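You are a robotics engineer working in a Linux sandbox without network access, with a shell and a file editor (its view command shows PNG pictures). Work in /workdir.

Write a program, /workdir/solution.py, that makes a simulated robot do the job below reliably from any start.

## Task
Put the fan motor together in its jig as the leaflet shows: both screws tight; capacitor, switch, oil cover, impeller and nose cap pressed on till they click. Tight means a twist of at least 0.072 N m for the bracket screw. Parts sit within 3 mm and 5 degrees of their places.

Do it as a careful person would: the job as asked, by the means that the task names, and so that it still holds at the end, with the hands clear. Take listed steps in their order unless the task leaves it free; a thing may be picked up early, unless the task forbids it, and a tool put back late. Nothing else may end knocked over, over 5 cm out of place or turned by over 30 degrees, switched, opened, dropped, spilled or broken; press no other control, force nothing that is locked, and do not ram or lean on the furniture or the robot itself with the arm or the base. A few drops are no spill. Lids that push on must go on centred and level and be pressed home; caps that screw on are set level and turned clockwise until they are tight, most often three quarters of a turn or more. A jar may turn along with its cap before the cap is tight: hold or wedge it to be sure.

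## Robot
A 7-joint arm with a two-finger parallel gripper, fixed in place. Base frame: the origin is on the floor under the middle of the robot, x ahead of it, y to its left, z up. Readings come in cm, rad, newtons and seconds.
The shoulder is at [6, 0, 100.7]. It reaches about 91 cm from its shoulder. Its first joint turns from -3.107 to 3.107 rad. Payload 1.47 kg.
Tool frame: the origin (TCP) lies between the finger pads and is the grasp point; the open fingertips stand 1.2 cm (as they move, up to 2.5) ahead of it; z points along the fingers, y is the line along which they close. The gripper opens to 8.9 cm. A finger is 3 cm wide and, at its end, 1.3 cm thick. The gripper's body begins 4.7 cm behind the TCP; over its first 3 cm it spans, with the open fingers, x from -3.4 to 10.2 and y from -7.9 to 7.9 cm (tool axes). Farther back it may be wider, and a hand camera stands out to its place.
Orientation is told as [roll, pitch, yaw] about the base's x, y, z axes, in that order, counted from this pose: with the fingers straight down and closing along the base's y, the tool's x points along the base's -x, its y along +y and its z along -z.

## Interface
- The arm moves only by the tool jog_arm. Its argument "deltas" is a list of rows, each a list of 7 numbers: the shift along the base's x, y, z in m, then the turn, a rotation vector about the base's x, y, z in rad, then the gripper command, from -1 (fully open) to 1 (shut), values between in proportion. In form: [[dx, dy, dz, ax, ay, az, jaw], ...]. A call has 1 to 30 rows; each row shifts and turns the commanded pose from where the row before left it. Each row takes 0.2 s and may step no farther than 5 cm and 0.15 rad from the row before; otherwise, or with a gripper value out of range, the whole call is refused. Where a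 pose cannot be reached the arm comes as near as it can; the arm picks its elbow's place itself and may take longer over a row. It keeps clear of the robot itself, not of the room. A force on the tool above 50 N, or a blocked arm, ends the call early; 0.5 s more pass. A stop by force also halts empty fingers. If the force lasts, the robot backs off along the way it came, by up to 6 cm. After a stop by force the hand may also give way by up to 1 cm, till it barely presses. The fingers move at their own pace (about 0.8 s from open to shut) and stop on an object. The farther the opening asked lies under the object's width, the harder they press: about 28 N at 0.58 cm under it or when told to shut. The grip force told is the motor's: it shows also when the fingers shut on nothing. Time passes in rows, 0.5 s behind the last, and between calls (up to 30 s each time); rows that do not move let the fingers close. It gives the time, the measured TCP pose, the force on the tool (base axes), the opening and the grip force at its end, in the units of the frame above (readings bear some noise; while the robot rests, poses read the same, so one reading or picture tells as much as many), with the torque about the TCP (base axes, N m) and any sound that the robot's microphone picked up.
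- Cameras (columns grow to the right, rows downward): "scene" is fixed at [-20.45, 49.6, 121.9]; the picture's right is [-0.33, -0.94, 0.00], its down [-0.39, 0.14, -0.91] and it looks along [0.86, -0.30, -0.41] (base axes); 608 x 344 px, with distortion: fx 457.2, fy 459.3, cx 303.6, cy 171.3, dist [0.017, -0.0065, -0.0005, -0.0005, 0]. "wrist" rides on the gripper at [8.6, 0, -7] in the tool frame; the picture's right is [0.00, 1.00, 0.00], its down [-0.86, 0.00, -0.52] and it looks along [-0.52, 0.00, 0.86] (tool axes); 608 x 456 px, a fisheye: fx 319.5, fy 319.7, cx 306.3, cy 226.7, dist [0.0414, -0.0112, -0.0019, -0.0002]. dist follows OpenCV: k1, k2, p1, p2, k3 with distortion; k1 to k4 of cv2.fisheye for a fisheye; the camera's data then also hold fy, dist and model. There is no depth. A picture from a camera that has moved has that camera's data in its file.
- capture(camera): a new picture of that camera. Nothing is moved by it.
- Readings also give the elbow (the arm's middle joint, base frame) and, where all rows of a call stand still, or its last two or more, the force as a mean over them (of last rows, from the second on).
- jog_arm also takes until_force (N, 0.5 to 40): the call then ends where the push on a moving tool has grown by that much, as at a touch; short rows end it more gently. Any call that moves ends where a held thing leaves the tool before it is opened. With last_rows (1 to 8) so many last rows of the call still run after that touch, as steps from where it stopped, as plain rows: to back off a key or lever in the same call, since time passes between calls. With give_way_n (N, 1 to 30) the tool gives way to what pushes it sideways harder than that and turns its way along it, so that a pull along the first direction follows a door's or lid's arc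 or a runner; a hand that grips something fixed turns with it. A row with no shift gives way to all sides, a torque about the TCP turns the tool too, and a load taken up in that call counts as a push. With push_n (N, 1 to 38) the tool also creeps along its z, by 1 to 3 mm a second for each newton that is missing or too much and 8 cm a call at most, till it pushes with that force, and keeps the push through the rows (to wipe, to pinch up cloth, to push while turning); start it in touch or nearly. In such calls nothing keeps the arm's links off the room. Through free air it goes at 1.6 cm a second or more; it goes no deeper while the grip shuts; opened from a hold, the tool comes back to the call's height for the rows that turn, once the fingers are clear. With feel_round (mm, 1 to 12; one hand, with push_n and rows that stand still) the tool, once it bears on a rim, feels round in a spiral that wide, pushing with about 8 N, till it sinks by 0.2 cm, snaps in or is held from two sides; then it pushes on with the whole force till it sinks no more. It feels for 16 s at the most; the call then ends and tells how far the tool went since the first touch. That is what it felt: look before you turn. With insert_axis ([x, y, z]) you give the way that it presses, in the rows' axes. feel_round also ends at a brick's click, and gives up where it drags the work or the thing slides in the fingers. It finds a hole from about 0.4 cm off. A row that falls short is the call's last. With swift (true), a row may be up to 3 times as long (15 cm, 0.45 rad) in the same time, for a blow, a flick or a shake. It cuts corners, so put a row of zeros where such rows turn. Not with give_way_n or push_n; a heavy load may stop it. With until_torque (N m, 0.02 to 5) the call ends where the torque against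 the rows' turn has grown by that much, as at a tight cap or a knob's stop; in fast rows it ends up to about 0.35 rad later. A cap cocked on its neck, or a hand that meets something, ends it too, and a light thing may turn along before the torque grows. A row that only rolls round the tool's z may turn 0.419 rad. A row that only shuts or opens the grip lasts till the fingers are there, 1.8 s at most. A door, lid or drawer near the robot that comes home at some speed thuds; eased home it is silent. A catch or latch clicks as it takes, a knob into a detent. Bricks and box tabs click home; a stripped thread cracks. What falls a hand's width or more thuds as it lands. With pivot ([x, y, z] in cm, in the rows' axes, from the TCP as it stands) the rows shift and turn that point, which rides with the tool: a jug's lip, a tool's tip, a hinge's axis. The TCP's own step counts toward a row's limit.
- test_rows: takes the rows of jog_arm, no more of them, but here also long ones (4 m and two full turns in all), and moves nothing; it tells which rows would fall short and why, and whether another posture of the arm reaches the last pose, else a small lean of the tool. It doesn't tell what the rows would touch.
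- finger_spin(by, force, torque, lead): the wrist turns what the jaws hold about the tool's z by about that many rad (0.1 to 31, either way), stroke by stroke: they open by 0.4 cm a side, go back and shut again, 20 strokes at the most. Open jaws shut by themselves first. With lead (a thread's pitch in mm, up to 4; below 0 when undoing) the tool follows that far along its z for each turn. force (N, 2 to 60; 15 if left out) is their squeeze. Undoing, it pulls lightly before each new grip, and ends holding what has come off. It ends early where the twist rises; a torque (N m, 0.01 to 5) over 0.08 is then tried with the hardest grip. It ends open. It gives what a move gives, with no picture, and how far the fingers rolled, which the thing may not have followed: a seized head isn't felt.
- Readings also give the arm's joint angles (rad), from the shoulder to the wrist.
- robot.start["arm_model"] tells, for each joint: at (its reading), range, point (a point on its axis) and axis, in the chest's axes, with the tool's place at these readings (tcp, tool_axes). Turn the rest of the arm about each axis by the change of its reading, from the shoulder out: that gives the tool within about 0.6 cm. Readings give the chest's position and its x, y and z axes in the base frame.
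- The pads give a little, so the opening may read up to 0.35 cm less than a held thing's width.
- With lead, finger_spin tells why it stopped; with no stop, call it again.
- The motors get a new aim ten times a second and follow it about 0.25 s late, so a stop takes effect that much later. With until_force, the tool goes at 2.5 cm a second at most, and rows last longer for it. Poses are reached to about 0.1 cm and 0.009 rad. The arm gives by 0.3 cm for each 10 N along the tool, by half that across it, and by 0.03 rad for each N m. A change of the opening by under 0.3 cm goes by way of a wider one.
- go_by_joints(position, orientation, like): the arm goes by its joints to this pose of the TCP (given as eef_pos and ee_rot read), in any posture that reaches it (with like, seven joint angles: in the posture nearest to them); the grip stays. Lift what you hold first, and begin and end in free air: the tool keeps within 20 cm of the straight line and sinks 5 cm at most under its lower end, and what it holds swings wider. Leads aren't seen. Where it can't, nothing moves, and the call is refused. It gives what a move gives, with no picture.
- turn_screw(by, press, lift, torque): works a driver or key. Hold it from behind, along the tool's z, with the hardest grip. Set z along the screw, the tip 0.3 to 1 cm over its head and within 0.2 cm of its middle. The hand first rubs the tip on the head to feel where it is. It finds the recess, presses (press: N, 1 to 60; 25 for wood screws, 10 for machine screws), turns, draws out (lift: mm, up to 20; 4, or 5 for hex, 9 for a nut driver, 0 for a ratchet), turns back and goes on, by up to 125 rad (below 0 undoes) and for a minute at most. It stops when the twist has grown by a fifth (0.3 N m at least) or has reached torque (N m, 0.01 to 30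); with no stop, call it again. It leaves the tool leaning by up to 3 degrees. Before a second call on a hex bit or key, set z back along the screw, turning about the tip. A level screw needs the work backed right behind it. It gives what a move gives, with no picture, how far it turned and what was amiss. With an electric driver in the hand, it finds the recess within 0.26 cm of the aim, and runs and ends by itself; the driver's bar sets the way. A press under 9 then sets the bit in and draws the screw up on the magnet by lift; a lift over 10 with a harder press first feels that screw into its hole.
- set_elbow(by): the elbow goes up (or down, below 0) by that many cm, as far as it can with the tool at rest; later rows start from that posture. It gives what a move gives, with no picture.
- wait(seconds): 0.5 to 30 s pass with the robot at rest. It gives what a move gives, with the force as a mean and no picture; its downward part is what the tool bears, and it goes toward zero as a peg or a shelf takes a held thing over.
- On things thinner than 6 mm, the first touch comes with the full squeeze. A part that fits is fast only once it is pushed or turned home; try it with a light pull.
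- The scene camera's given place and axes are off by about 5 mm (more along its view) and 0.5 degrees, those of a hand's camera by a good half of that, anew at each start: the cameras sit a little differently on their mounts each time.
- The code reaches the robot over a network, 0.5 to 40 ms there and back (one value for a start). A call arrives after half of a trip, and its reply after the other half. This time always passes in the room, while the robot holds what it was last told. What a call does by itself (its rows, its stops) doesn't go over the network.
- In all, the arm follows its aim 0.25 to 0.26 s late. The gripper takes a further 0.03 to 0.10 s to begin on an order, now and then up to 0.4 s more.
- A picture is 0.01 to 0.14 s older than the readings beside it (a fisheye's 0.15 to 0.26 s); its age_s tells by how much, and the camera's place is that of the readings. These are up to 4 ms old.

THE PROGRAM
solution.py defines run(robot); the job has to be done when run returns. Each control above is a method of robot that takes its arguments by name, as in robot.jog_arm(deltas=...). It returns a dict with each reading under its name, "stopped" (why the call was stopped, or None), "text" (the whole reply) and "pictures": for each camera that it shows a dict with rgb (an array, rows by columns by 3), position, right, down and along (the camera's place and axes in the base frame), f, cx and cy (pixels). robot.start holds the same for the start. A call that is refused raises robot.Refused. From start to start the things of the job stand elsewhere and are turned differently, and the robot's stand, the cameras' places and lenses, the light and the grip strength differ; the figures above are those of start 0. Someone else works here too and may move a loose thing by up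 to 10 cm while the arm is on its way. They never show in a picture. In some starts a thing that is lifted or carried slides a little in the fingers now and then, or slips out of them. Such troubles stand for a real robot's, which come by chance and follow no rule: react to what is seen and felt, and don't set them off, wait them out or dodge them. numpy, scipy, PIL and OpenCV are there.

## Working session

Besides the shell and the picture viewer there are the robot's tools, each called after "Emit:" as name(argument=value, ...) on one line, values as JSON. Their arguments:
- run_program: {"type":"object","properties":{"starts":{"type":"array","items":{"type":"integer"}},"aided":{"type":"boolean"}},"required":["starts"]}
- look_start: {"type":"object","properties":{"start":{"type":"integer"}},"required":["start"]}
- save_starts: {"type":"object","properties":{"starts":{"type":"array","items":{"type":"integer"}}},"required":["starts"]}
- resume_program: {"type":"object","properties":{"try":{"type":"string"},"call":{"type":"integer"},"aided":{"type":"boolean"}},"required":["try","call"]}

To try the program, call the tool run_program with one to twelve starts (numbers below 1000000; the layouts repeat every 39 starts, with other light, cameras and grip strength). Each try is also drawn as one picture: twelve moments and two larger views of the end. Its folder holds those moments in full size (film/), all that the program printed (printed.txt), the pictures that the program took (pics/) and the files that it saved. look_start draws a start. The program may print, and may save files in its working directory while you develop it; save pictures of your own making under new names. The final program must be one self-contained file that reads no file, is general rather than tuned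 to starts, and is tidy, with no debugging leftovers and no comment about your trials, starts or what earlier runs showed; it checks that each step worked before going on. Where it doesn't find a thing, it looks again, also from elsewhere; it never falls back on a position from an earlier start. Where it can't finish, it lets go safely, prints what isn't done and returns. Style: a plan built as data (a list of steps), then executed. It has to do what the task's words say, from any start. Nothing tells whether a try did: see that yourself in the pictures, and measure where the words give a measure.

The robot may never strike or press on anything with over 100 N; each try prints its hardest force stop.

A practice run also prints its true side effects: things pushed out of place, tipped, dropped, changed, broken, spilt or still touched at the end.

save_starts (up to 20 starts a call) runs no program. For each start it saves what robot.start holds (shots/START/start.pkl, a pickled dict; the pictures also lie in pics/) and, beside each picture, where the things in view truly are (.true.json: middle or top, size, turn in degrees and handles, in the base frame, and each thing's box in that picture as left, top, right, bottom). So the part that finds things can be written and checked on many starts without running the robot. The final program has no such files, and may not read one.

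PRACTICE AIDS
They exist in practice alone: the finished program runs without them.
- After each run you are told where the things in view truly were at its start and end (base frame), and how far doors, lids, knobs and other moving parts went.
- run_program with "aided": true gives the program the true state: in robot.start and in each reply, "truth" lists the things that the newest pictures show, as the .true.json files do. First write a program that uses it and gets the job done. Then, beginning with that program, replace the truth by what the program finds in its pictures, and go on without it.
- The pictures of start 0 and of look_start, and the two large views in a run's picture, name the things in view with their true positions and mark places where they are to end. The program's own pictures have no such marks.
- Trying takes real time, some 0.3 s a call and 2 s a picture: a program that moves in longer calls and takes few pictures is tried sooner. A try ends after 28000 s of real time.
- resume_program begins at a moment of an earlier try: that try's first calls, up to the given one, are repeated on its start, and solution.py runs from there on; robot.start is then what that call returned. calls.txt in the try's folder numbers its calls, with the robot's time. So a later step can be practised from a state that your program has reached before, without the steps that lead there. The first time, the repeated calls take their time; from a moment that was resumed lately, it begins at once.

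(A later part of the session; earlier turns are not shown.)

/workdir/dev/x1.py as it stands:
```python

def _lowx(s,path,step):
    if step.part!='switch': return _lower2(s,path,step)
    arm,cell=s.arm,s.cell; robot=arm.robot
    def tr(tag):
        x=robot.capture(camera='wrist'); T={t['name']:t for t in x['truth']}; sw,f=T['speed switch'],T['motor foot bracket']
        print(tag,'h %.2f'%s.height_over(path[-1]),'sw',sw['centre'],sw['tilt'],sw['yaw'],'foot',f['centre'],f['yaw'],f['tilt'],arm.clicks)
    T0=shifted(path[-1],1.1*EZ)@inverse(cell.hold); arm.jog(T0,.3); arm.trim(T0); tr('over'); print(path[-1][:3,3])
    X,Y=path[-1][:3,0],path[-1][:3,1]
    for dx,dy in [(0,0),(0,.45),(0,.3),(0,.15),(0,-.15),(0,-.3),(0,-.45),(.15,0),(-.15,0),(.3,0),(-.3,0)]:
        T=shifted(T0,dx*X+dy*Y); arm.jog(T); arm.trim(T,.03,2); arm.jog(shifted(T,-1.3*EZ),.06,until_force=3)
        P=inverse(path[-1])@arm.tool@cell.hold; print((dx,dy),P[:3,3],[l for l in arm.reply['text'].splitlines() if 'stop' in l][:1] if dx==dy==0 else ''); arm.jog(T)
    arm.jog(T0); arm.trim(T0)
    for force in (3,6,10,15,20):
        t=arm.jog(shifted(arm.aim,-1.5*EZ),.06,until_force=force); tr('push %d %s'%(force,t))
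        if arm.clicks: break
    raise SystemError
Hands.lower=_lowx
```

Emit:
run_program(starts=[42,7,41,55], aided=true)

```text
start 42: the program ran to its end; ended at 1749 s after 1124 calls; force stops 0; side effects: none; picture: runs/043_start42/film.png
truly, at the start (base frame, cm): motor foot bracket middle [17.2, 47.7, 76.8], turned 44.0 degrees; plain bush middle [29.6, 41.0, 74.8], turned -93.0 degrees; wound stator middle [32.5, 52.1, 75.8], turned -18.0 degrees; rotor middle [47.1, 28.0, 79.3], turned 176.0 degrees; shaft spacer middle [46.1, 13.2, 74.5], turned 61.0 degrees; motor top bracket middle [38.8, 58.9, 74.6], turned 122.0 degrees; flanged bush middle [55.9, 13.9, 74.8], turned 103.0 degrees; run capacitor middle [51.7, 33.0, 74.7], turned 50.0 degrees; bracket screw middle [45.0, 51.7, 75.0], turned 1.0 degrees; speed switch middle [48.4, 18.5, 74.7], turned 45.0 degrees; oil cover middle [66.8, 21.6, 74.6], turned -50.0 degrees; fan impeller middle [48.6, 44.0, 75.1], turned -45.0 degrees; nose cap middle [41.8, 15.9, 75.0], turned 18.0 degrees; green cross screwdriver middle [64.5, 31.7, 75.5], turned -45.0 degrees
truly, at the end (base frame, cm): motor foot bracket middle [38.3, 31.1, 78.0], turned -45.0 degrees; wound stator middle [38.2, 31.0, 78.3], turned -45.0 degrees; motor top bracket middle [38.3, 31.0, 80.9], turned -46.0 degrees; run capacitor middle [35.1, 27.8, 77.4], turned -45.0 degrees; bracket screw middle [35.4, 33.8, 81.0], turned 22.0 degrees; speed switch middle [41.5, 34.2, 77.3], turned 135.0 degrees; oil cover middle [38.3, 31.0, 82.2], turned 163.0 degrees; fan impeller middle [38.8, 30.4, 84.1], turned -46.0 degrees; nose cap middle [38.3, 30.9, 86.3], turned 33.0 degrees; green cross screwdriver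 middle [64.5, 31.7, 75.5], turned -45.0 degrees; protection card middle [22.1, 62.7, 76.3], turned -45.0 degrees; leaflet middle [63.8, 53.8, 87.3], turned -46.0 degrees; yellow link bar middle [11.7, 59.0, 74.8], turned -45.0 degrees; blade fuse middle [26.0, 66.6, 76.1], turned -45.0 degrees; blue link bar middle [5.3, 55.5, 74.8], turned -45.0 degrees

start 7: the program ran to its end; ended at 2852 s after 1900 calls; force stops 0; side effects: none; picture: runs/043_start7/film.png
truly, at the start (base frame, cm): motor foot bracket middle [17.0, 42.3, 76.8], turned 168.0 degrees; plain bush middle [40.9, 7.7, 74.8], turned -103.0 degrees; wound stator middle [32.6, 46.6, 75.8], turned -42.0 degrees; rotor middle [28.8, 21.8, 79.3], turned -121.0 degrees; shaft spacer middle [62.3, 14.5, 74.5], turned -59.0 degrees; motor top bracket middle [36.3, 54.5, 74.6], turned 120.0 degrees; flanged bush middle [37.5, 11.9, 74.8], turned 10.0 degrees; run capacitor middle [55.8, 12.7, 74.7], turned -95.0 degrees; bracket screw middle [41.9, 13.7, 75.0], turned 162.0 degrees; bracket screw middle [35.1, 11.8, 75.0], turned -103.0 degrees; speed switch middle [47.7, 7.7, 74.7], turned 44.0 degrees; oil cover middle [44.0, 17.7, 74.6], turned -160.0 degrees; fan impeller middle [45.1, 40.5, 75.1], turned -45.0 degrees; nose cap middle [27.6, 34.9, 75.0], turned -117.0 degrees; green cross screwdriver middle [58.5, 28.6, 75.5], turned -44.0 degrees
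truly, at the end (base frame, cm): motor foot bracket middle [34.8, 27.6, 78.0], turned -46.0 degrees; wound stator middle [34.7, 27.5, 78.3], turned 134.0 degrees; motor top bracket middle [34.8, 27.6, 80.9], turned -46.0 degrees; run capacitor middle [31.5, 24.4, 77.4], turned -46.0 degrees; bracket screw middle [31.9, 30.4, 81.0], turned -145.0 degrees; speed switch middle [38.0, 30.7, 77.3], turned 134.0 degrees; oil cover middle [34.8, 27.6, 82.2], turned -149.0 degrees; fan impeller middle [35.3, 27.0, 84.1], turned -47.0 degrees; nose cap middle [34.8, 27.6, 86.3], turned 154.0 degrees; green cross screwdriver middle [58.5, 28.6, 75.5], turned -44.0 degrees; protection card middle [18.6, 59.2, 76.3], turned -45.0 degrees; leaflet middle [58.7, 52.5, 87.3], turned -45.0 degrees; yellow link bar middle [8.1, 55.5, 74.8], turned -45.0 degrees; blade fuse middle [22.5, 63.1, 76.1], turned -45.0 degrees; blue link bar middle [1.8, 52.0, 74.8], turned -45.0 degrees
stator: the held thing left the tool; the commanded pose is now the measured one
stator: the stator is not to be found
stator: the stator is not to be found
stator: the stator is not to be found
top bracket: the top bracket has moved
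impeller: the held thing left the tool; the commanded pose is now the measured one

start 41: the program ran to its end; ended at 1954 s after 1268 calls; force stops 0; side effects: none; picture: runs/043_start41/film.png
truly, at the start (base frame, cm): motor foot bracket middle [30.4, 48.8, 76.8], turned -139.0 degrees; plain bush middle [51.1, 30.5, 74.8], turned -81.0 degrees; wound stator middle [23.6, 60.3, 75.8], turned 1.0 degrees; rotor middle [55.3, 44.7, 79.3], turned 96.0 degrees; shaft spacer middle [52.8, 21.6, 74.5], turned -15.0 degrees; motor top bracket middle [41.0, 67.1, 74.6], turned 1.0 degrees; flanged bush middle [60.4, 24.9, 74.8], turned -79.0 degrees; run capacitor middle [43.0, 28.9, 74.7], turned 178.0 degrees; bracket screw middle [44.8, 45.9, 76.2], turned 22.0 degrees; bracket screw middle [57.2, 25.2, 74.3], turned 77.0 degrees; speed switch middle [39.7, 53.0, 74.7], turned -180.0 degrees; oil cover middle [54.1, 26.9, 74.6], turned 125.0 degrees; fan impeller middle [49.4, 56.5, 75.1], turned -32.0 degrees; nose cap middle [66.7, 29.2, 75.0], turned 142.0 degrees
truly, at the end (base frame, cm): motor foot bracket middle [41.9, 41.8, 78.0], turned -46.0 degrees; wound stator middle [41.8, 41.7, 78.3], turned 134.0 degrees; motor top bracket middle [41.8, 41.7, 80.9], turned -45.0 degrees; run capacitor middle [38.6, 38.6, 77.4], turned 134.0 degrees; bracket screw middle [39.0, 44.6, 81.0], turned 6.0 degrees; speed switch middle [45.0, 45.0, 77.4], turned 134.0 degrees; oil cover middle [41.8, 41.7, 82.2], turned 141.0 degrees; fan impeller middle [42.3, 41.1, 84.1], turned -46.0 degrees; nose cap middle [41.8, 41.7, 86.3], turned 53.0 degrees; green cross screwdriver middle [67.3, 43.5, 75.5], turned -51.0 degrees; protection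 card middle [25.7, 73.3, 76.3], turned -45.0 degrees; yellow link bar middle [15.2, 69.6, 74.8], turned -45.0 degrees; leaflet middle [60.6, 72.6, 87.3], turned -43.0 degrees; blade fuse middle [29.6, 77.2, 76.1], turned -45.0 degrees; blue link bar middle [8.9, 66.1, 74.8], turned -45.0 degrees

start 55: the program ran to its end; ended at 2147 s after 1502 calls; force stops 0; side effects: none; picture: runs/043_start55/film.png
truly, at the start (base frame, cm): motor foot bracket middle [28.6, 44.4, 76.8], turned 147.0 degrees; plain bush middle [53.9, 16.3, 74.8], turned -51.0 degrees; wound stator middle [49.8, 52.0, 75.8], turned -39.0 degrees; rotor middle [76.7, 28.0, 75.6], turned -54.0 degrees; shaft spacer middle [63.9, 6.6, 74.5], turned -7.0 degrees; motor top bracket middle [38.7, 36.1, 74.6], turned 44.0 degrees; flanged bush middle [62.8, 14.6, 74.8], turned -27.0 degrees; run capacitor middle [77.4, 21.3, 74.7], turned 132.0 degrees; bracket screw middle [62.8, 20.6, 76.1], turned -153.0 degrees; bracket screw middle [45.4, 17.8, 75.0], turned -149.0 degrees; speed switch middle [38.7, 32.0, 75.1], turned 42.0 degrees; oil cover middle [57.1, 20.8, 74.6], turned 48.0 degrees; fan impeller middle [56.7, 40.3, 75.1], turned -46.0 degrees; nose cap middle [57.8, 8.5, 75.0], turned 165.0 degrees; green cross screwdriver middle [75.1, 30.6, 75.5], turned -41.0 degrees; leaflet middle [72.9, 52.9, 87.3], turned -45.0 degrees
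truly, at the end (base frame, cm): motor foot bracket middle [49.0, 27.7, 78.0], turned -45.0 degrees; wound stator middle [48.9, 27.6, 78.3], turned -45.0 degrees; motor top bracket middle [48.9, 27.6, 80.9], turned -45.0 degrees; run capacitor middle [45.7, 24.4, 77.4], turned 135.0 degrees; bracket screw middle [46.1, 30.4, 81.0], turned 128.0 degrees; speed switch middle [52.1, 30.9, 77.4], turned 135.0 degrees; oil cover middle [48.9, 27.6, 82.2], turned 102.0 degrees; fan impeller middle [49.5, 27.1, 84.1], turned -38.0 degrees; nose cap middle [48.9, 27.6, 86.3], turned -179.0 degrees; green cross screwdriver middle [75.1, 30.6, 75.5], turned -41.0 degrees; protection card middle [32.8, 59.2, 76.3], turned -45.0 degrees; leaflet middle [72.9, 52.9, 87.3], turned -45.0 degrees; yellow link bar middle [22.3, 55.5, 74.8], turned -45.0 degrees; blade fuse middle [36.6, 63.1, 76.1], turned -45.0 degrees; blue link bar middle [15.9, 52.0, 74.8], turned -45.0 degrees
rotor: the rotor does not go in
```

```bash
cd /workdir; grep -h ' X ' runs/043_start*/log.txt | head -150; ls runs | tail -20
```

```text
  [617] X level -0.01 [20]
  [628] X pinch [(0.035, '*8(z0.03>0.01 f28)', [20]), (0.05, '*6(z-0.03>-0.02 f28)', [21])]
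  [648] X top 12 0.2 -80(z0.28>0.27 F11 w0.00 tq0.000) [20]
  [667] X top 22 0.2 -80(z0.32>0.26 F22 w0.00 tq0.037) [18]
  [684] X top 30 0.09 *21(z0.31>0.30 F29 w0.00 tq-0.003) [17]
  [704] X top 37 0.09 *21(z0.28>0.31 F37 w0.00 tq0.018) [17]
  [722] X top 37 0.2 *57(z0.29>0.28 F36 w0.00 tq0.000) [10]
  [740] X top 37 0.2 *66(z0.29>0.29 F36 w0.00 tq0.018) [7]
  [761] X pinch [(0.072, '*23(z0.01>0.00 f28)', [7]), (None, '-90(z0.01>-0.04 f28)', [6]), (None, '-90(z0.00>0.00 f28)', [5])]
  [941] X level -0.01 [6]
  [952] X pinch [(0.035, '*2(z0.00>0.00 f29)', [6, 5]), (0.05, '*4(z0.01>0.01 f28)', [6, -1])]
  [972] X top 12 0.2 -80(z0.30>0.29 F13 w0.00 tq0.020) [6, -2]
  [992] X top 22 0.2 -80(z0.28>0.27 F22 w0.00 tq0.010) [7, -7]
  [1012] X top 30 0.09 *37(z0.31>0.34 F31 w0.00 tq-0.015) [7, -9]
  [1032] X top 37 0.09 *24(z0.29>0.31 F36 w0.00 tq-0.010) [6, -10]
  [1052] X top 37 0.2 *74(z0.31>0.29 F38 w0.00 tq0.010) [6, -16]
  [1072] X top 37 0.2 *51(z0.29>0.30 F36 w0.02 tq0.017) [6, -20]
  [1096] X pinch [(0.072, '*4(z-0.03>-0.03 f28)', [6, -21]), (None, '-90(z0.00>-0.01 f28)', [5, -21]), (None, '-90(z-0.03>-0.02 f28)', [5, -22])]
  [531] X level -0.01 [44]
  [541] X pinch [(0.035, '*24(z0.02>0.02 f20)', [39]), (0.05, '*3(z0.02>0.02 f20)', [35])]
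  [561] X top 12 0.2 -80(z0.30>0.27 F10 w0.01 tq0.013) [34]
  [580] X top 22 0.2 -80(z0.30>0.27 F22 w0.01 tq0.028) [31]
  [597] X top 30 0.09 -80(z0.30>0.23 F30 w0.04 tq0.068) [29]
  [613] X top 37 0.09 *76(z0.29>0.30 F36 w0.00 tq-0.003) [26]
  [633] X top 37 0.2 -80(z0.30>0.21 F37 w0.00 tq0.062) [24]
  [652] X top 37 0.2 -80(z0.30>0.24 F39 w0.00 tq0.085) [23]
  [676] X pinch [(0.072, '*54(z-0.01>-0.01 f20)', [22]), (None, '-90(z-0.01>-0.01 f20)', [21]), (None, '-90(z0.02>-0.01 f20)', [20])]
  [820] X level -0.01 [22, 37]
  [831] X pinch [(0.035, '*5(z0.01>0.01 f20)', [22, 27]), (0.05, '*9(z0.00>0.00 f20)', [21, 23])]
  [851] X top 12 0.2 -80(z0.31>0.28 F11 w0.03 tq0.015) [22, 23]
  [870] X top 22 0.2 -80(z0.30>0.26 F22 w0.00 tq0.025) [22, 21]
  [890] X top 30 0.09 *51(z0.32>0.31 F30 w0.00 tq-0.013) [22, 19]
  [908] X top 37 0.09 *27(z0.29>0.30 F36 w0.01 tq0.003) [22, 18]
  [927] X top 37 0.2 -80(z0.31>0.23 F36 w0.00 tq0.045) [22, 16]
  [942] X top 37 0.2 -80(z0.31>0.25 F37 w0.00 tq0.035) [22, 14]
  [962] X pinch [(0.072, '*17(z-0.01>0.00 f20)', [22, 14]), (None, '-90(z-0.01>-0.01 f20)', [21, 13]), (None, '-90(z0.02>0.00 f19)', [22, 13])]
  [789] X level 0.01 [-127]
  [804] X pinch [(0.035, '*84(z-0.02>-0.01 f25)', [159]), (0.05, '*9(z-0.01>-0.01 f25)', [147])]
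  [823] X top 12 0.2 -80(z0.30>0.25 F12 w0.01 tq0.015) [146]
  [843] X top 22 0.2 -81(z0.28>0.25 F23 w0.03 tq0.043) [143]
  [860] X top 30 0.09 *28(z0.29>0.29 F30 w0.00 tq0.020) [142]
  [880] X top 37 0.09 *22(z0.28>0.30 F38 w0.03 tq0.015) [141]
  [900] X top 37 0.2 *77(z0.29>0.26 F38 w0.01 tq0.018) [132]
  [919] X top 37 0.2 *57(z0.28>0.29 F36 w0.00 tq-0.005) [128]
  [943] X pinch [(0.072, '*86(z0.01>-0.02 f25)', [128]), (None, '-90(z-0.01>-0.02 f25)', [127]), (None, '-90(z-0.01>-0.01 f25)', [127])]
  [1121] X level -0.01 [-165, 128]
  [1137] X pinch [(0.035, '*19(z0.00>0.00 f26)', [-173, 128]), (0.05, '*21(z0.00>-0.01 f25)', [-173, 128])]
  [1157] X top 12 0.2 -80(z0.28>0.30 F11 w0.00 tq0.015) [-174, 128]
  [1176] X top 22 0.2 -80(z0.31>0.24 F22 w0.01 tq0.030) [-178, 128]
  [1194] X top 30 0.09 *30(z0.29>0.33 F30 w0.00 tq0.000) [-179, 128]
  [1209] X top 37 0.09 *9(z0.30>0.32 F36 w0.01 tq-0.000) [-179, 128]
  [1228] X top 37 0.2 *69(z0.30>0.32 F37 w0.03 tq0.005) [175, 128]
  [1248] X top 37 0.2 *71(z0.30>0.32 F38 w0.02 tq-0.005) [173, 128]
  [1273] X pinch [(0.072, '*11(z-0.04>0.01 f25)', [173, 128]), (None, '-90(z-0.01>-0.02 f25)', [172, 128]), (None, '-90(z-0.01>0.01 f24)', [170, 127])]
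  [1303] X level -0.0 [-119]
  [1315] X pinch [(0.035, '*4(z0.04>0.04 f28)', [-121]), (0.05, '*8(z-0.01>-0.02 f28)', [-124])]
  [1330] X top 12 0.2 -80(z0.29>0.27 F12 w0.01 tq0.040) [-126]
  [1350] X top 22 0.2 -80(z0.28>0.23 F20 w0.01 tq0.017) [-134]
  [1367] X top 30 0.09 *42(z0.28>0.30 F28 w0.01 tq0.002) [-137]
  [1384] X top 37 0.09 *69(z0.28>0.31 F37 w0.02 tq0.005) [-140]
  [1401] X top 37 0.2 -80(z0.28>0.22 F38 w0.01 tq0.065) [-142]
  [1416] X top 37 0.2 -80(z0.28>0.23 F38 w0.03 tq0.077) [-143]
  [1432] X pinch [(0.072, '-90(z0.03>0.00 f28)', [-144]), (None, '-90(z0.03>0.01 f28)', [-145]), (None, '-90(z0.06>0.00 f28)', [-145])]
  [1554] X level -0.01 [-144, -95]
  [1567] X pinch [(0.035, '-90(z0.00>-0.02 f28)', [-144, 175]), (0.05, '-90(z0.00>-0.01 f28)', [-144, 85])]
  [1585] X top 12 0.2 -80(z0.33>0.28 F12 w0.00 tq0.018) [-144, 3]
  [1603] X top 22 0.2 -81(z0.33>0.29 F22 w0.02 tq0.028) [-144, -32]
  [1622] X top 30 0.09 *59(z0.31>0.34 F31 w0.00 tq-0.010) [-144, -35]
  [1641] X top 37 0.09 *26(z0.29>0.31 F40 w0.00 tq-0.005) [-144, -36]
  [1659] X top 37 0.2 -80(z0.31>0.22 F38 w0.00 tq0.045) [-144, -40]
  [1676] X top 37 0.2 -80(z0.29>0.17 F37 w0.00 tq0.095) [-145, -48]
  [1697] X pinch [(0.072, '*27(z0.02>0.01 f28)', [-145, -49]), (None, '-90(z0.02>0.01 f28)', [-145, -49]), (None, '-90(z0.00>0.01 f28)', [-145, -50])]
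036_start3
037_start18
037_start3
037_start7
037_start8
038_start7
039_start40
039_start42
039_start47
039_start57
040_start42
041_start42
042_start41
042_start42
042_start45
042_start79
043_start41
043_start42
043_start55
043_start7
```

```bash
cd /workdir; cat tmp/x1.py; cat dev/exp_head.py; cat dev/tail.py; cat dev/build.sh
```

```text
def _ratchet(self, angle, strokes):
    roll = np.r_[0, 0, 0, self.aim[:3, 2] * angle / 4]
    rows = [[*(roll * way).tolist(), jaw] for sign, jaw in ((1, 1-(.6+.05)/4.45), (-1, self.jaw)) for way in (0, *[sign] * 4)]
    for done in range(0, strokes, 3): self.call("jog_arm", deltas=rows * min(3, strokes - done))
Arm.ratchet=_ratchet
_rd=Hands.run_down
def _exp(self,screw):
    r=_rd(self,screw)
    if not r: return r
    try:
        _setup(self,screw); say('level',round(level,2),yaw())
        say('pinch',[(thr,stroke(thr,.1,0),yaw()) for thr in (.035,.05)])
        def top(F,w,thr=.2):
            arm.jog(shifted(arm.aim,1.5*EZ)); at(1.5); arm.grip(w if w else .02); at(.8); arm.jog(shifted(arm.aim,-.9*EZ),.06,until_force=3); z=arm.tool[2,3]-middle[2,3]-level; s=arm.tool; Fz=0
            try:
                arm.call('jog_arm',deltas=[[0.]*6+[arm.jaw]]*10,push_n=F); arm.aim=s=arm.tool; Fz=arm.reply['wrist_force'][2]
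                st=arm.jog(s@pose(yaw=1.4),twist_step=.08,push_n=F,until_torque=thr)
            except Trouble as e: st=str(e)[:50]
            tq=np.mean([arm.robot.wait(seconds=.5)['ft_torque'][2] for _ in range(4)])
            r='%s%.0f(z%.2f>%.2f F%.0f w%.2f tq%.3f)'%({True:'*',False:'-'}.get(st,st),norm(turn_between(arm.tool,s))/DEG,z,arm.tool[2,3]-middle[2,3]-level,Fz,arm.opening,tq)
            arm.aim=arm.tool; arm.jog(shifted(arm.aim,2*EZ)); arm.aim=arm.tool; arm.grip(ASTRIDE); return r
        for F,thr in ((12,.2),(22,.2),(30,.09),(37,.09),(37,.2),(37,.2)): say('top',F,thr,top(F,0,thr),yaw())
        at(.7); say('pinch',[(thr,stroke(thr,.1,0),yaw()) for thr in (.072,None,None)])
        at(2)
    except Trouble as e: say('EXP',e); arm.grip(2.3); arm.jog(shifted(arm.aim,2*EZ))
    return True
Hands.run_down=_exp

class _End(Exception): pass
def _setup(self,screw):
    global arm,middle,level,say,yaw,at,stroke
    cell, arm, bracket = self.cell, self.arm, self.cell.things["top bracket"]
    spot = np.r_[screw.pose[:2, 3], apply(bracket.pose, 1.33 * EZ)[2]]
    middle = self.upright_pose(spot, ASTRIDE, [screw], heading(bracket.pose) + np.array([0, np.pi]))
    arm.grip(ASTRIDE + 0.6); cell.travel(shifted(middle, 1.5 * EZ)); arm.trim(arm.aim)
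    level = self.feel(middle, ASTRIDE + 0.6); arm.jog(shifted(middle, (level + 0.2) * EZ)); arm.grip(ASTRIDE)
    say=lambda *a:_L('X',*a)
    def yaw():
        T=arm.robot.capture(camera='wrist')['truth']; return [int(t['yaw']) for t in T if t['name']=='bracket screw' and t['centre'][2]>80]
    def at(h=.04,a=-STROKE/2):
        s=shifted(middle,(level+h)*EZ)@pose(yaw=a); arm.jog(s); arm.trim(s); return s
    def stroke(thr=None,step=.14,h=.04,w=0,ang=STROKE):
        s=at(h); arm.grip(w); f=arm.reply['finger_force']; z0=arm.tool[2,3]-middle[2,3]-level; F=arm.reply['wrist_force'][2]
        try: st=arm.jog(s@pose(yaw=ang),twist_step=step,**({'until_torque':thr} if thr else {}))
        except Trouble: st='POP'
        r='%s%.0f(z%.2f>%.2f f%.0f)'%({True:'*',False:'-'}.get(st,st),norm(turn_between(arm.tool,s))/DEG,z0,arm.tool[2,3]-middle[2,3]-level,f); arm.grip(ASTRIDE); return r


# ======== dev logging (not part of the final program)
import pickle as _pk, time as _tm, traceback as _tb, os as _os
np.set_printoptions(suppress=True,precision=2,linewidth=200)
_TN={'foot bracket':'motor foot bracket','stator':'wound stator','spacer':'shaft spacer','top bracket':'motor top bracket','first screw':'bracket screw','second screw':'bracket screw','impeller':'fan impeller','capacitor':'run capacitor','switch':'speed switch','screwdriver':'green cross screwdriver'}
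_G={'n':0,'calls':0,'truth':[],'cell':None,'t0':_tm.time()}
_print=print
def _L(*a): _print('  [%d]'%_G['calls'],*a,flush=True,file=open('log.txt','a'))
def print(*a,**k):
    _L('##',*a)
    if not str(a[0]).endswith(': done'): _print(*a,**k)
def _wrapm(cls,name,after=None,before=None):
    f=getattr(cls,name)
    def g(self,*a,**k):
        if before: before(self,*a,**k)
        r=f(self,*a,**k)
        if after: after(self,r,*a,**k)
        return r
    setattr(cls,name,g)
def _loc(p): return apply(inverse(_G['cell'].bench),p).round(2)
def _err(th,P=None):
    P=th.pose if P is None else P; sk=th.kind.shape.skin(.1); c=apply(P,(sk.min(0)+sk.max(0))/2); T=[t for t in _G['truth'] if t['name']==_TN.get(th.name,th.name)]
    own='tilt %.1f'%(np.arccos(P[2,2].clip(-1,1))/DEG)
    if not T: return own
    t=min(T,key=lambda t:norm(t['centre']-c)); return own+' truth-est %s tilt %s'%((np.array(t['centre'])-c).round(2),t['tilt'])
class _Rb:
    def __init__(s,r): s.r=r; s.start=r.start; s.Refused=r.Refused
    def __getattr__(s,n):
        def f(**k):
            if _G['calls']>2200 or _tm.time()-_G['t0']>2700: raise RuntimeError('dev cap')
            try: x=getattr(s.r,n)(**k); _G['calls']+=1
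            except s.r.Refused as e: _L('REFUSED',n,e,_G['cell'].arm.joints.round(2),_G['cell'].arm.tool[:3,3],{a:np.round(b,2) for a,b in k.items() if a!='deltas'}); raise
            if n=='capture': _G['truth']=x.get('truth',[])
            else:
                h=[l for l in x['text'].splitlines() if l.startswith('heard')]
                if h: _L(h)
                if x['stopped'] and 'asked' not in x['stopped']: _L('STOP',n,x['stopped'])
            return x
        return f
def _snap(tag):
    c=_G['cell']; _pk.dump(dict(mount=c.mount,green=c.green,bench=c.bench,leaflet=c.room.leaflet,things={n:t.pose for n,t in c.things.items()},fitted=[t.name for t in c.fitted],calls=_G['calls'],start={k:v for k,v in _G['start'].items() if k!='pictures'}),open(f'state_{tag}.pkl','wb'))
_pic=Arm.picture
def _picture(self,camera='wrist'):
    p=_pic(self,camera); _G['n']+=1; c=_G['cell']
    q=self.chain.solve(self.tool[None])[0][0]
    if np.abs(q-self.joints).max()>.3 and _G['n']>1: _L('POSTURE v%d'%_G['n'],self.joints.round(1),q.round(1))
    ok,buf=cv2.imencode('.png',p['rgb'])
    _pk.dump(dict(picture={**p,'rgb':buf},tool=self.tool,opening=self.opening,truth=_G['truth'],calls=_G['calls'],things={n:t.pose for n,t in c.things.items()},held=c.held and c.held.name,hold=c.hold,fitted=[t.name for t in c.fitted]),open('v%03d.pkl'%_G['n'],'wb')); return p
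Arm.picture=_picture
_wrapm(Cell,'__init__',lambda s,r,*a: _G.update(cell=s))
_wrapm(Cell,'take_stock',lambda s,r,*a:(_L('stock',[n for n in LOOSE if n not in s.things],np.round(s.room.leaflet,2),'%.0fs'%(_tm.time()-_G['t0'])),_snap('stock')))
_settle=settle
def settle(*a,**k):
    r=_settle(*a,**k); _G['best']=max(_G.get('best',0),r); return r
_wrapm(Cell,'examine',lambda s,r,t:_L('examine',t.name,'v%d'%_G['n'],r,'%.2f'%_G['best'],_loc(s.things.get(t.name,t).middle),_err(s.things.get(t.name,t))),lambda s,t:_G.update(best=0))
_wrapm(Cell,'gone',lambda s,r,t,v: r and _L('GONE',t.name,'v%d'%_G['n']))
def _tl(T): return round(float(np.copysign(np.arccos(-T[2,2].clip(-1,1)),T[2,0])/DEG))
_wrapm(Hands,'pick',None,lambda s,t,tr:_L('pick',t.name,'cost %.1f w %.2f'%(tr.cost,tr.grips.width),'tilts',[_tl(p@tr.grip) for p in tr.poses],'gaps',tr.fits[0].gap,tr.fits[0].aside,tr.fits[1].gap,'to',_loc(tr.poses[1][:3,3]),'q7',s.arm.chain.solve(np.array(tr.poses)@tr.grip)[0][:,6].round(1)))
_fit=fit
def fit(*a,**k):
    r=_fit(*a,**k); _G.setdefault('shares',[]).append(r); return r
def _hold(s,r,*a):
    c=s.cell; d=c.hold@inverse(_G['hold']); T=s.arm.tool; m=c.held.kind.middle
    _L('hold v%d w %.2f'%(_G['n'],s.arm.opening),r,'steady %.2f slid %.2f swung %.2f'%(_G['shares'][0],max(_G['shares'][1:7]),max(_G['shares'][7:])),'moved',(apply(c.hold,m)-apply(_G['hold'],m)).round(2),(turn_between(np.eye(4),d)/DEG).round(1),_err(c.held,T@c.hold))
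_wrapm(Hands,'check_hold',_hold,lambda s,*a:(_G.update(hold=s.cell.hold,shares=[])))
_traced=traced
def traced(t,v,o):
    r=_traced(t,v,o); _L('gripped v%d'%_G['n'],'look %.2f fit %.2f n %d'%(*_G['shares'][-2:],len(r[0])),_err(t)); return r
_jog=Arm.jog
def _jog2(s,goal,*a,**k):
    r=_jog(s,goal,*a,**k)
    if 'end' in _G and k.get('until_force') and r:
        P=s.tool@s.cell_.hold if s.cell_.held else s.tool; _G['touch'].append('%s F%s'%(((P[:3,3]-_G['end'][:3,3])).round(2),np.round(s.reply['wrist_force']).astype(int)))
    if k.get('until_torque'): _G.setdefault('tq',[]).append('%s(z%.2f w%.2f)'%('*%d'%(90-norm(turn_between(s.tool,goal))/DEG) if r else '-',s.tool[2,3]-goal[2,3],s.opening))
    return r
Arm.jog=_jog2
_lower=Hands.lower
def _lower2(s,path,step):
    _G.update(end=path[-1],touch=[]); s.arm.cell_=s.cell
    try: r=_lower(s,path,step); return r
    finally: t=_G['touch']; _G.pop('end'); _L('lower',len(t),'touches',' | '.join(t if len(t)<7 else t[:3]+t[-3:]),'-> %.2f'%s.height_over(path[-1]))
Hands.lower=_lower2
_wrapm(Hands,'run_down',lambda s,r,t:_L('run_down',r,' '.join(_G.pop('tq',[]))))
_wrapm(Hands,'feel',lambda s,r,g,o:_G.setdefault('tq',[]).append('%s%.2f'%(('L',r) if o>1 else ('H',r+.6))))
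_wrapm(Hands,'push',lambda s,r,f,d:_L('push',f,'%.2f -> sank %.2f'%(d,r)))
_wrapm(Hands,'press',lambda s,r,*a:_L('press',r))
_cm=colour_match
def colour_match(*a):
    r=_cm(*a); _G.setdefault('cm',[]).append(r*_G.get('shares',[0])[-1]); return r
_wrapm(Assembly,'inspect',lambda s,r,st:_L('inspect v%d'%_G['n'],st.part,r,'score %.2f'%max(_G['cm']),(inverse(s.seat(st))@s.cell.things[st.part].pose)[:3,3].round(2),_err(s.cell.things[st.part]),'foot',_loc(s.cell.things['foot bracket'].pose[:3,3])[:2]),lambda s,st:_G.update(cm=[]))
_wrapm(Assembly,'carry_out',lambda s,r,st:(_snap(st.part.replace(' ','_')),_L('%.0fs'%(_tm.time()-_G['t0']))))
_run=run
def run(robot):
    _G['start']=robot.start
    cfg=eval(open('/workdir/tmp/resume.txt').read()) if _os.path.exists('/workdir/tmp/resume.txt') else None
    if cfg and robot.start['time']>1:
        S=_pk.load(open(cfg,'rb')); robot.start.update({k:S['start'][k] for k in ('arm_model',)}); _G['calls']=S['calls']
        def learn(c):
            c.mount,c.green=S['mount'],S['green']; c.room=Relief.of_room(S['bench'],c.arm.chain.shoulder,S['leaflet']); K={**LOOSE,**{n:k for n,(k,_) in FIXTURES.items()}}
            c.things={n:Thing(n,K[n],p) for n,p in S['things'].items()}; c.fitted=[c.things[n] for n in S['fitted']]; c.arm.grip(c.arm.opening)
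        Cell.learn_bench=learn; Cell.take_stock=lambda c,v:None; PLAN[:]=[s for s in PLAN if s.part not in S['fitted']]
    try: _run(_Rb(robot))
    except Exception as e: type(e).__name__=="_End" or print(_tb.format_exc(limit=-5))
#!/bin/bash
cd /workdir; if [ "$1" = final ]; then cat src/*.py > solution.py; else cat src/*.py dev/tail.py > solution.py; fi; python -c "import solution" && wc -l solution.py
```

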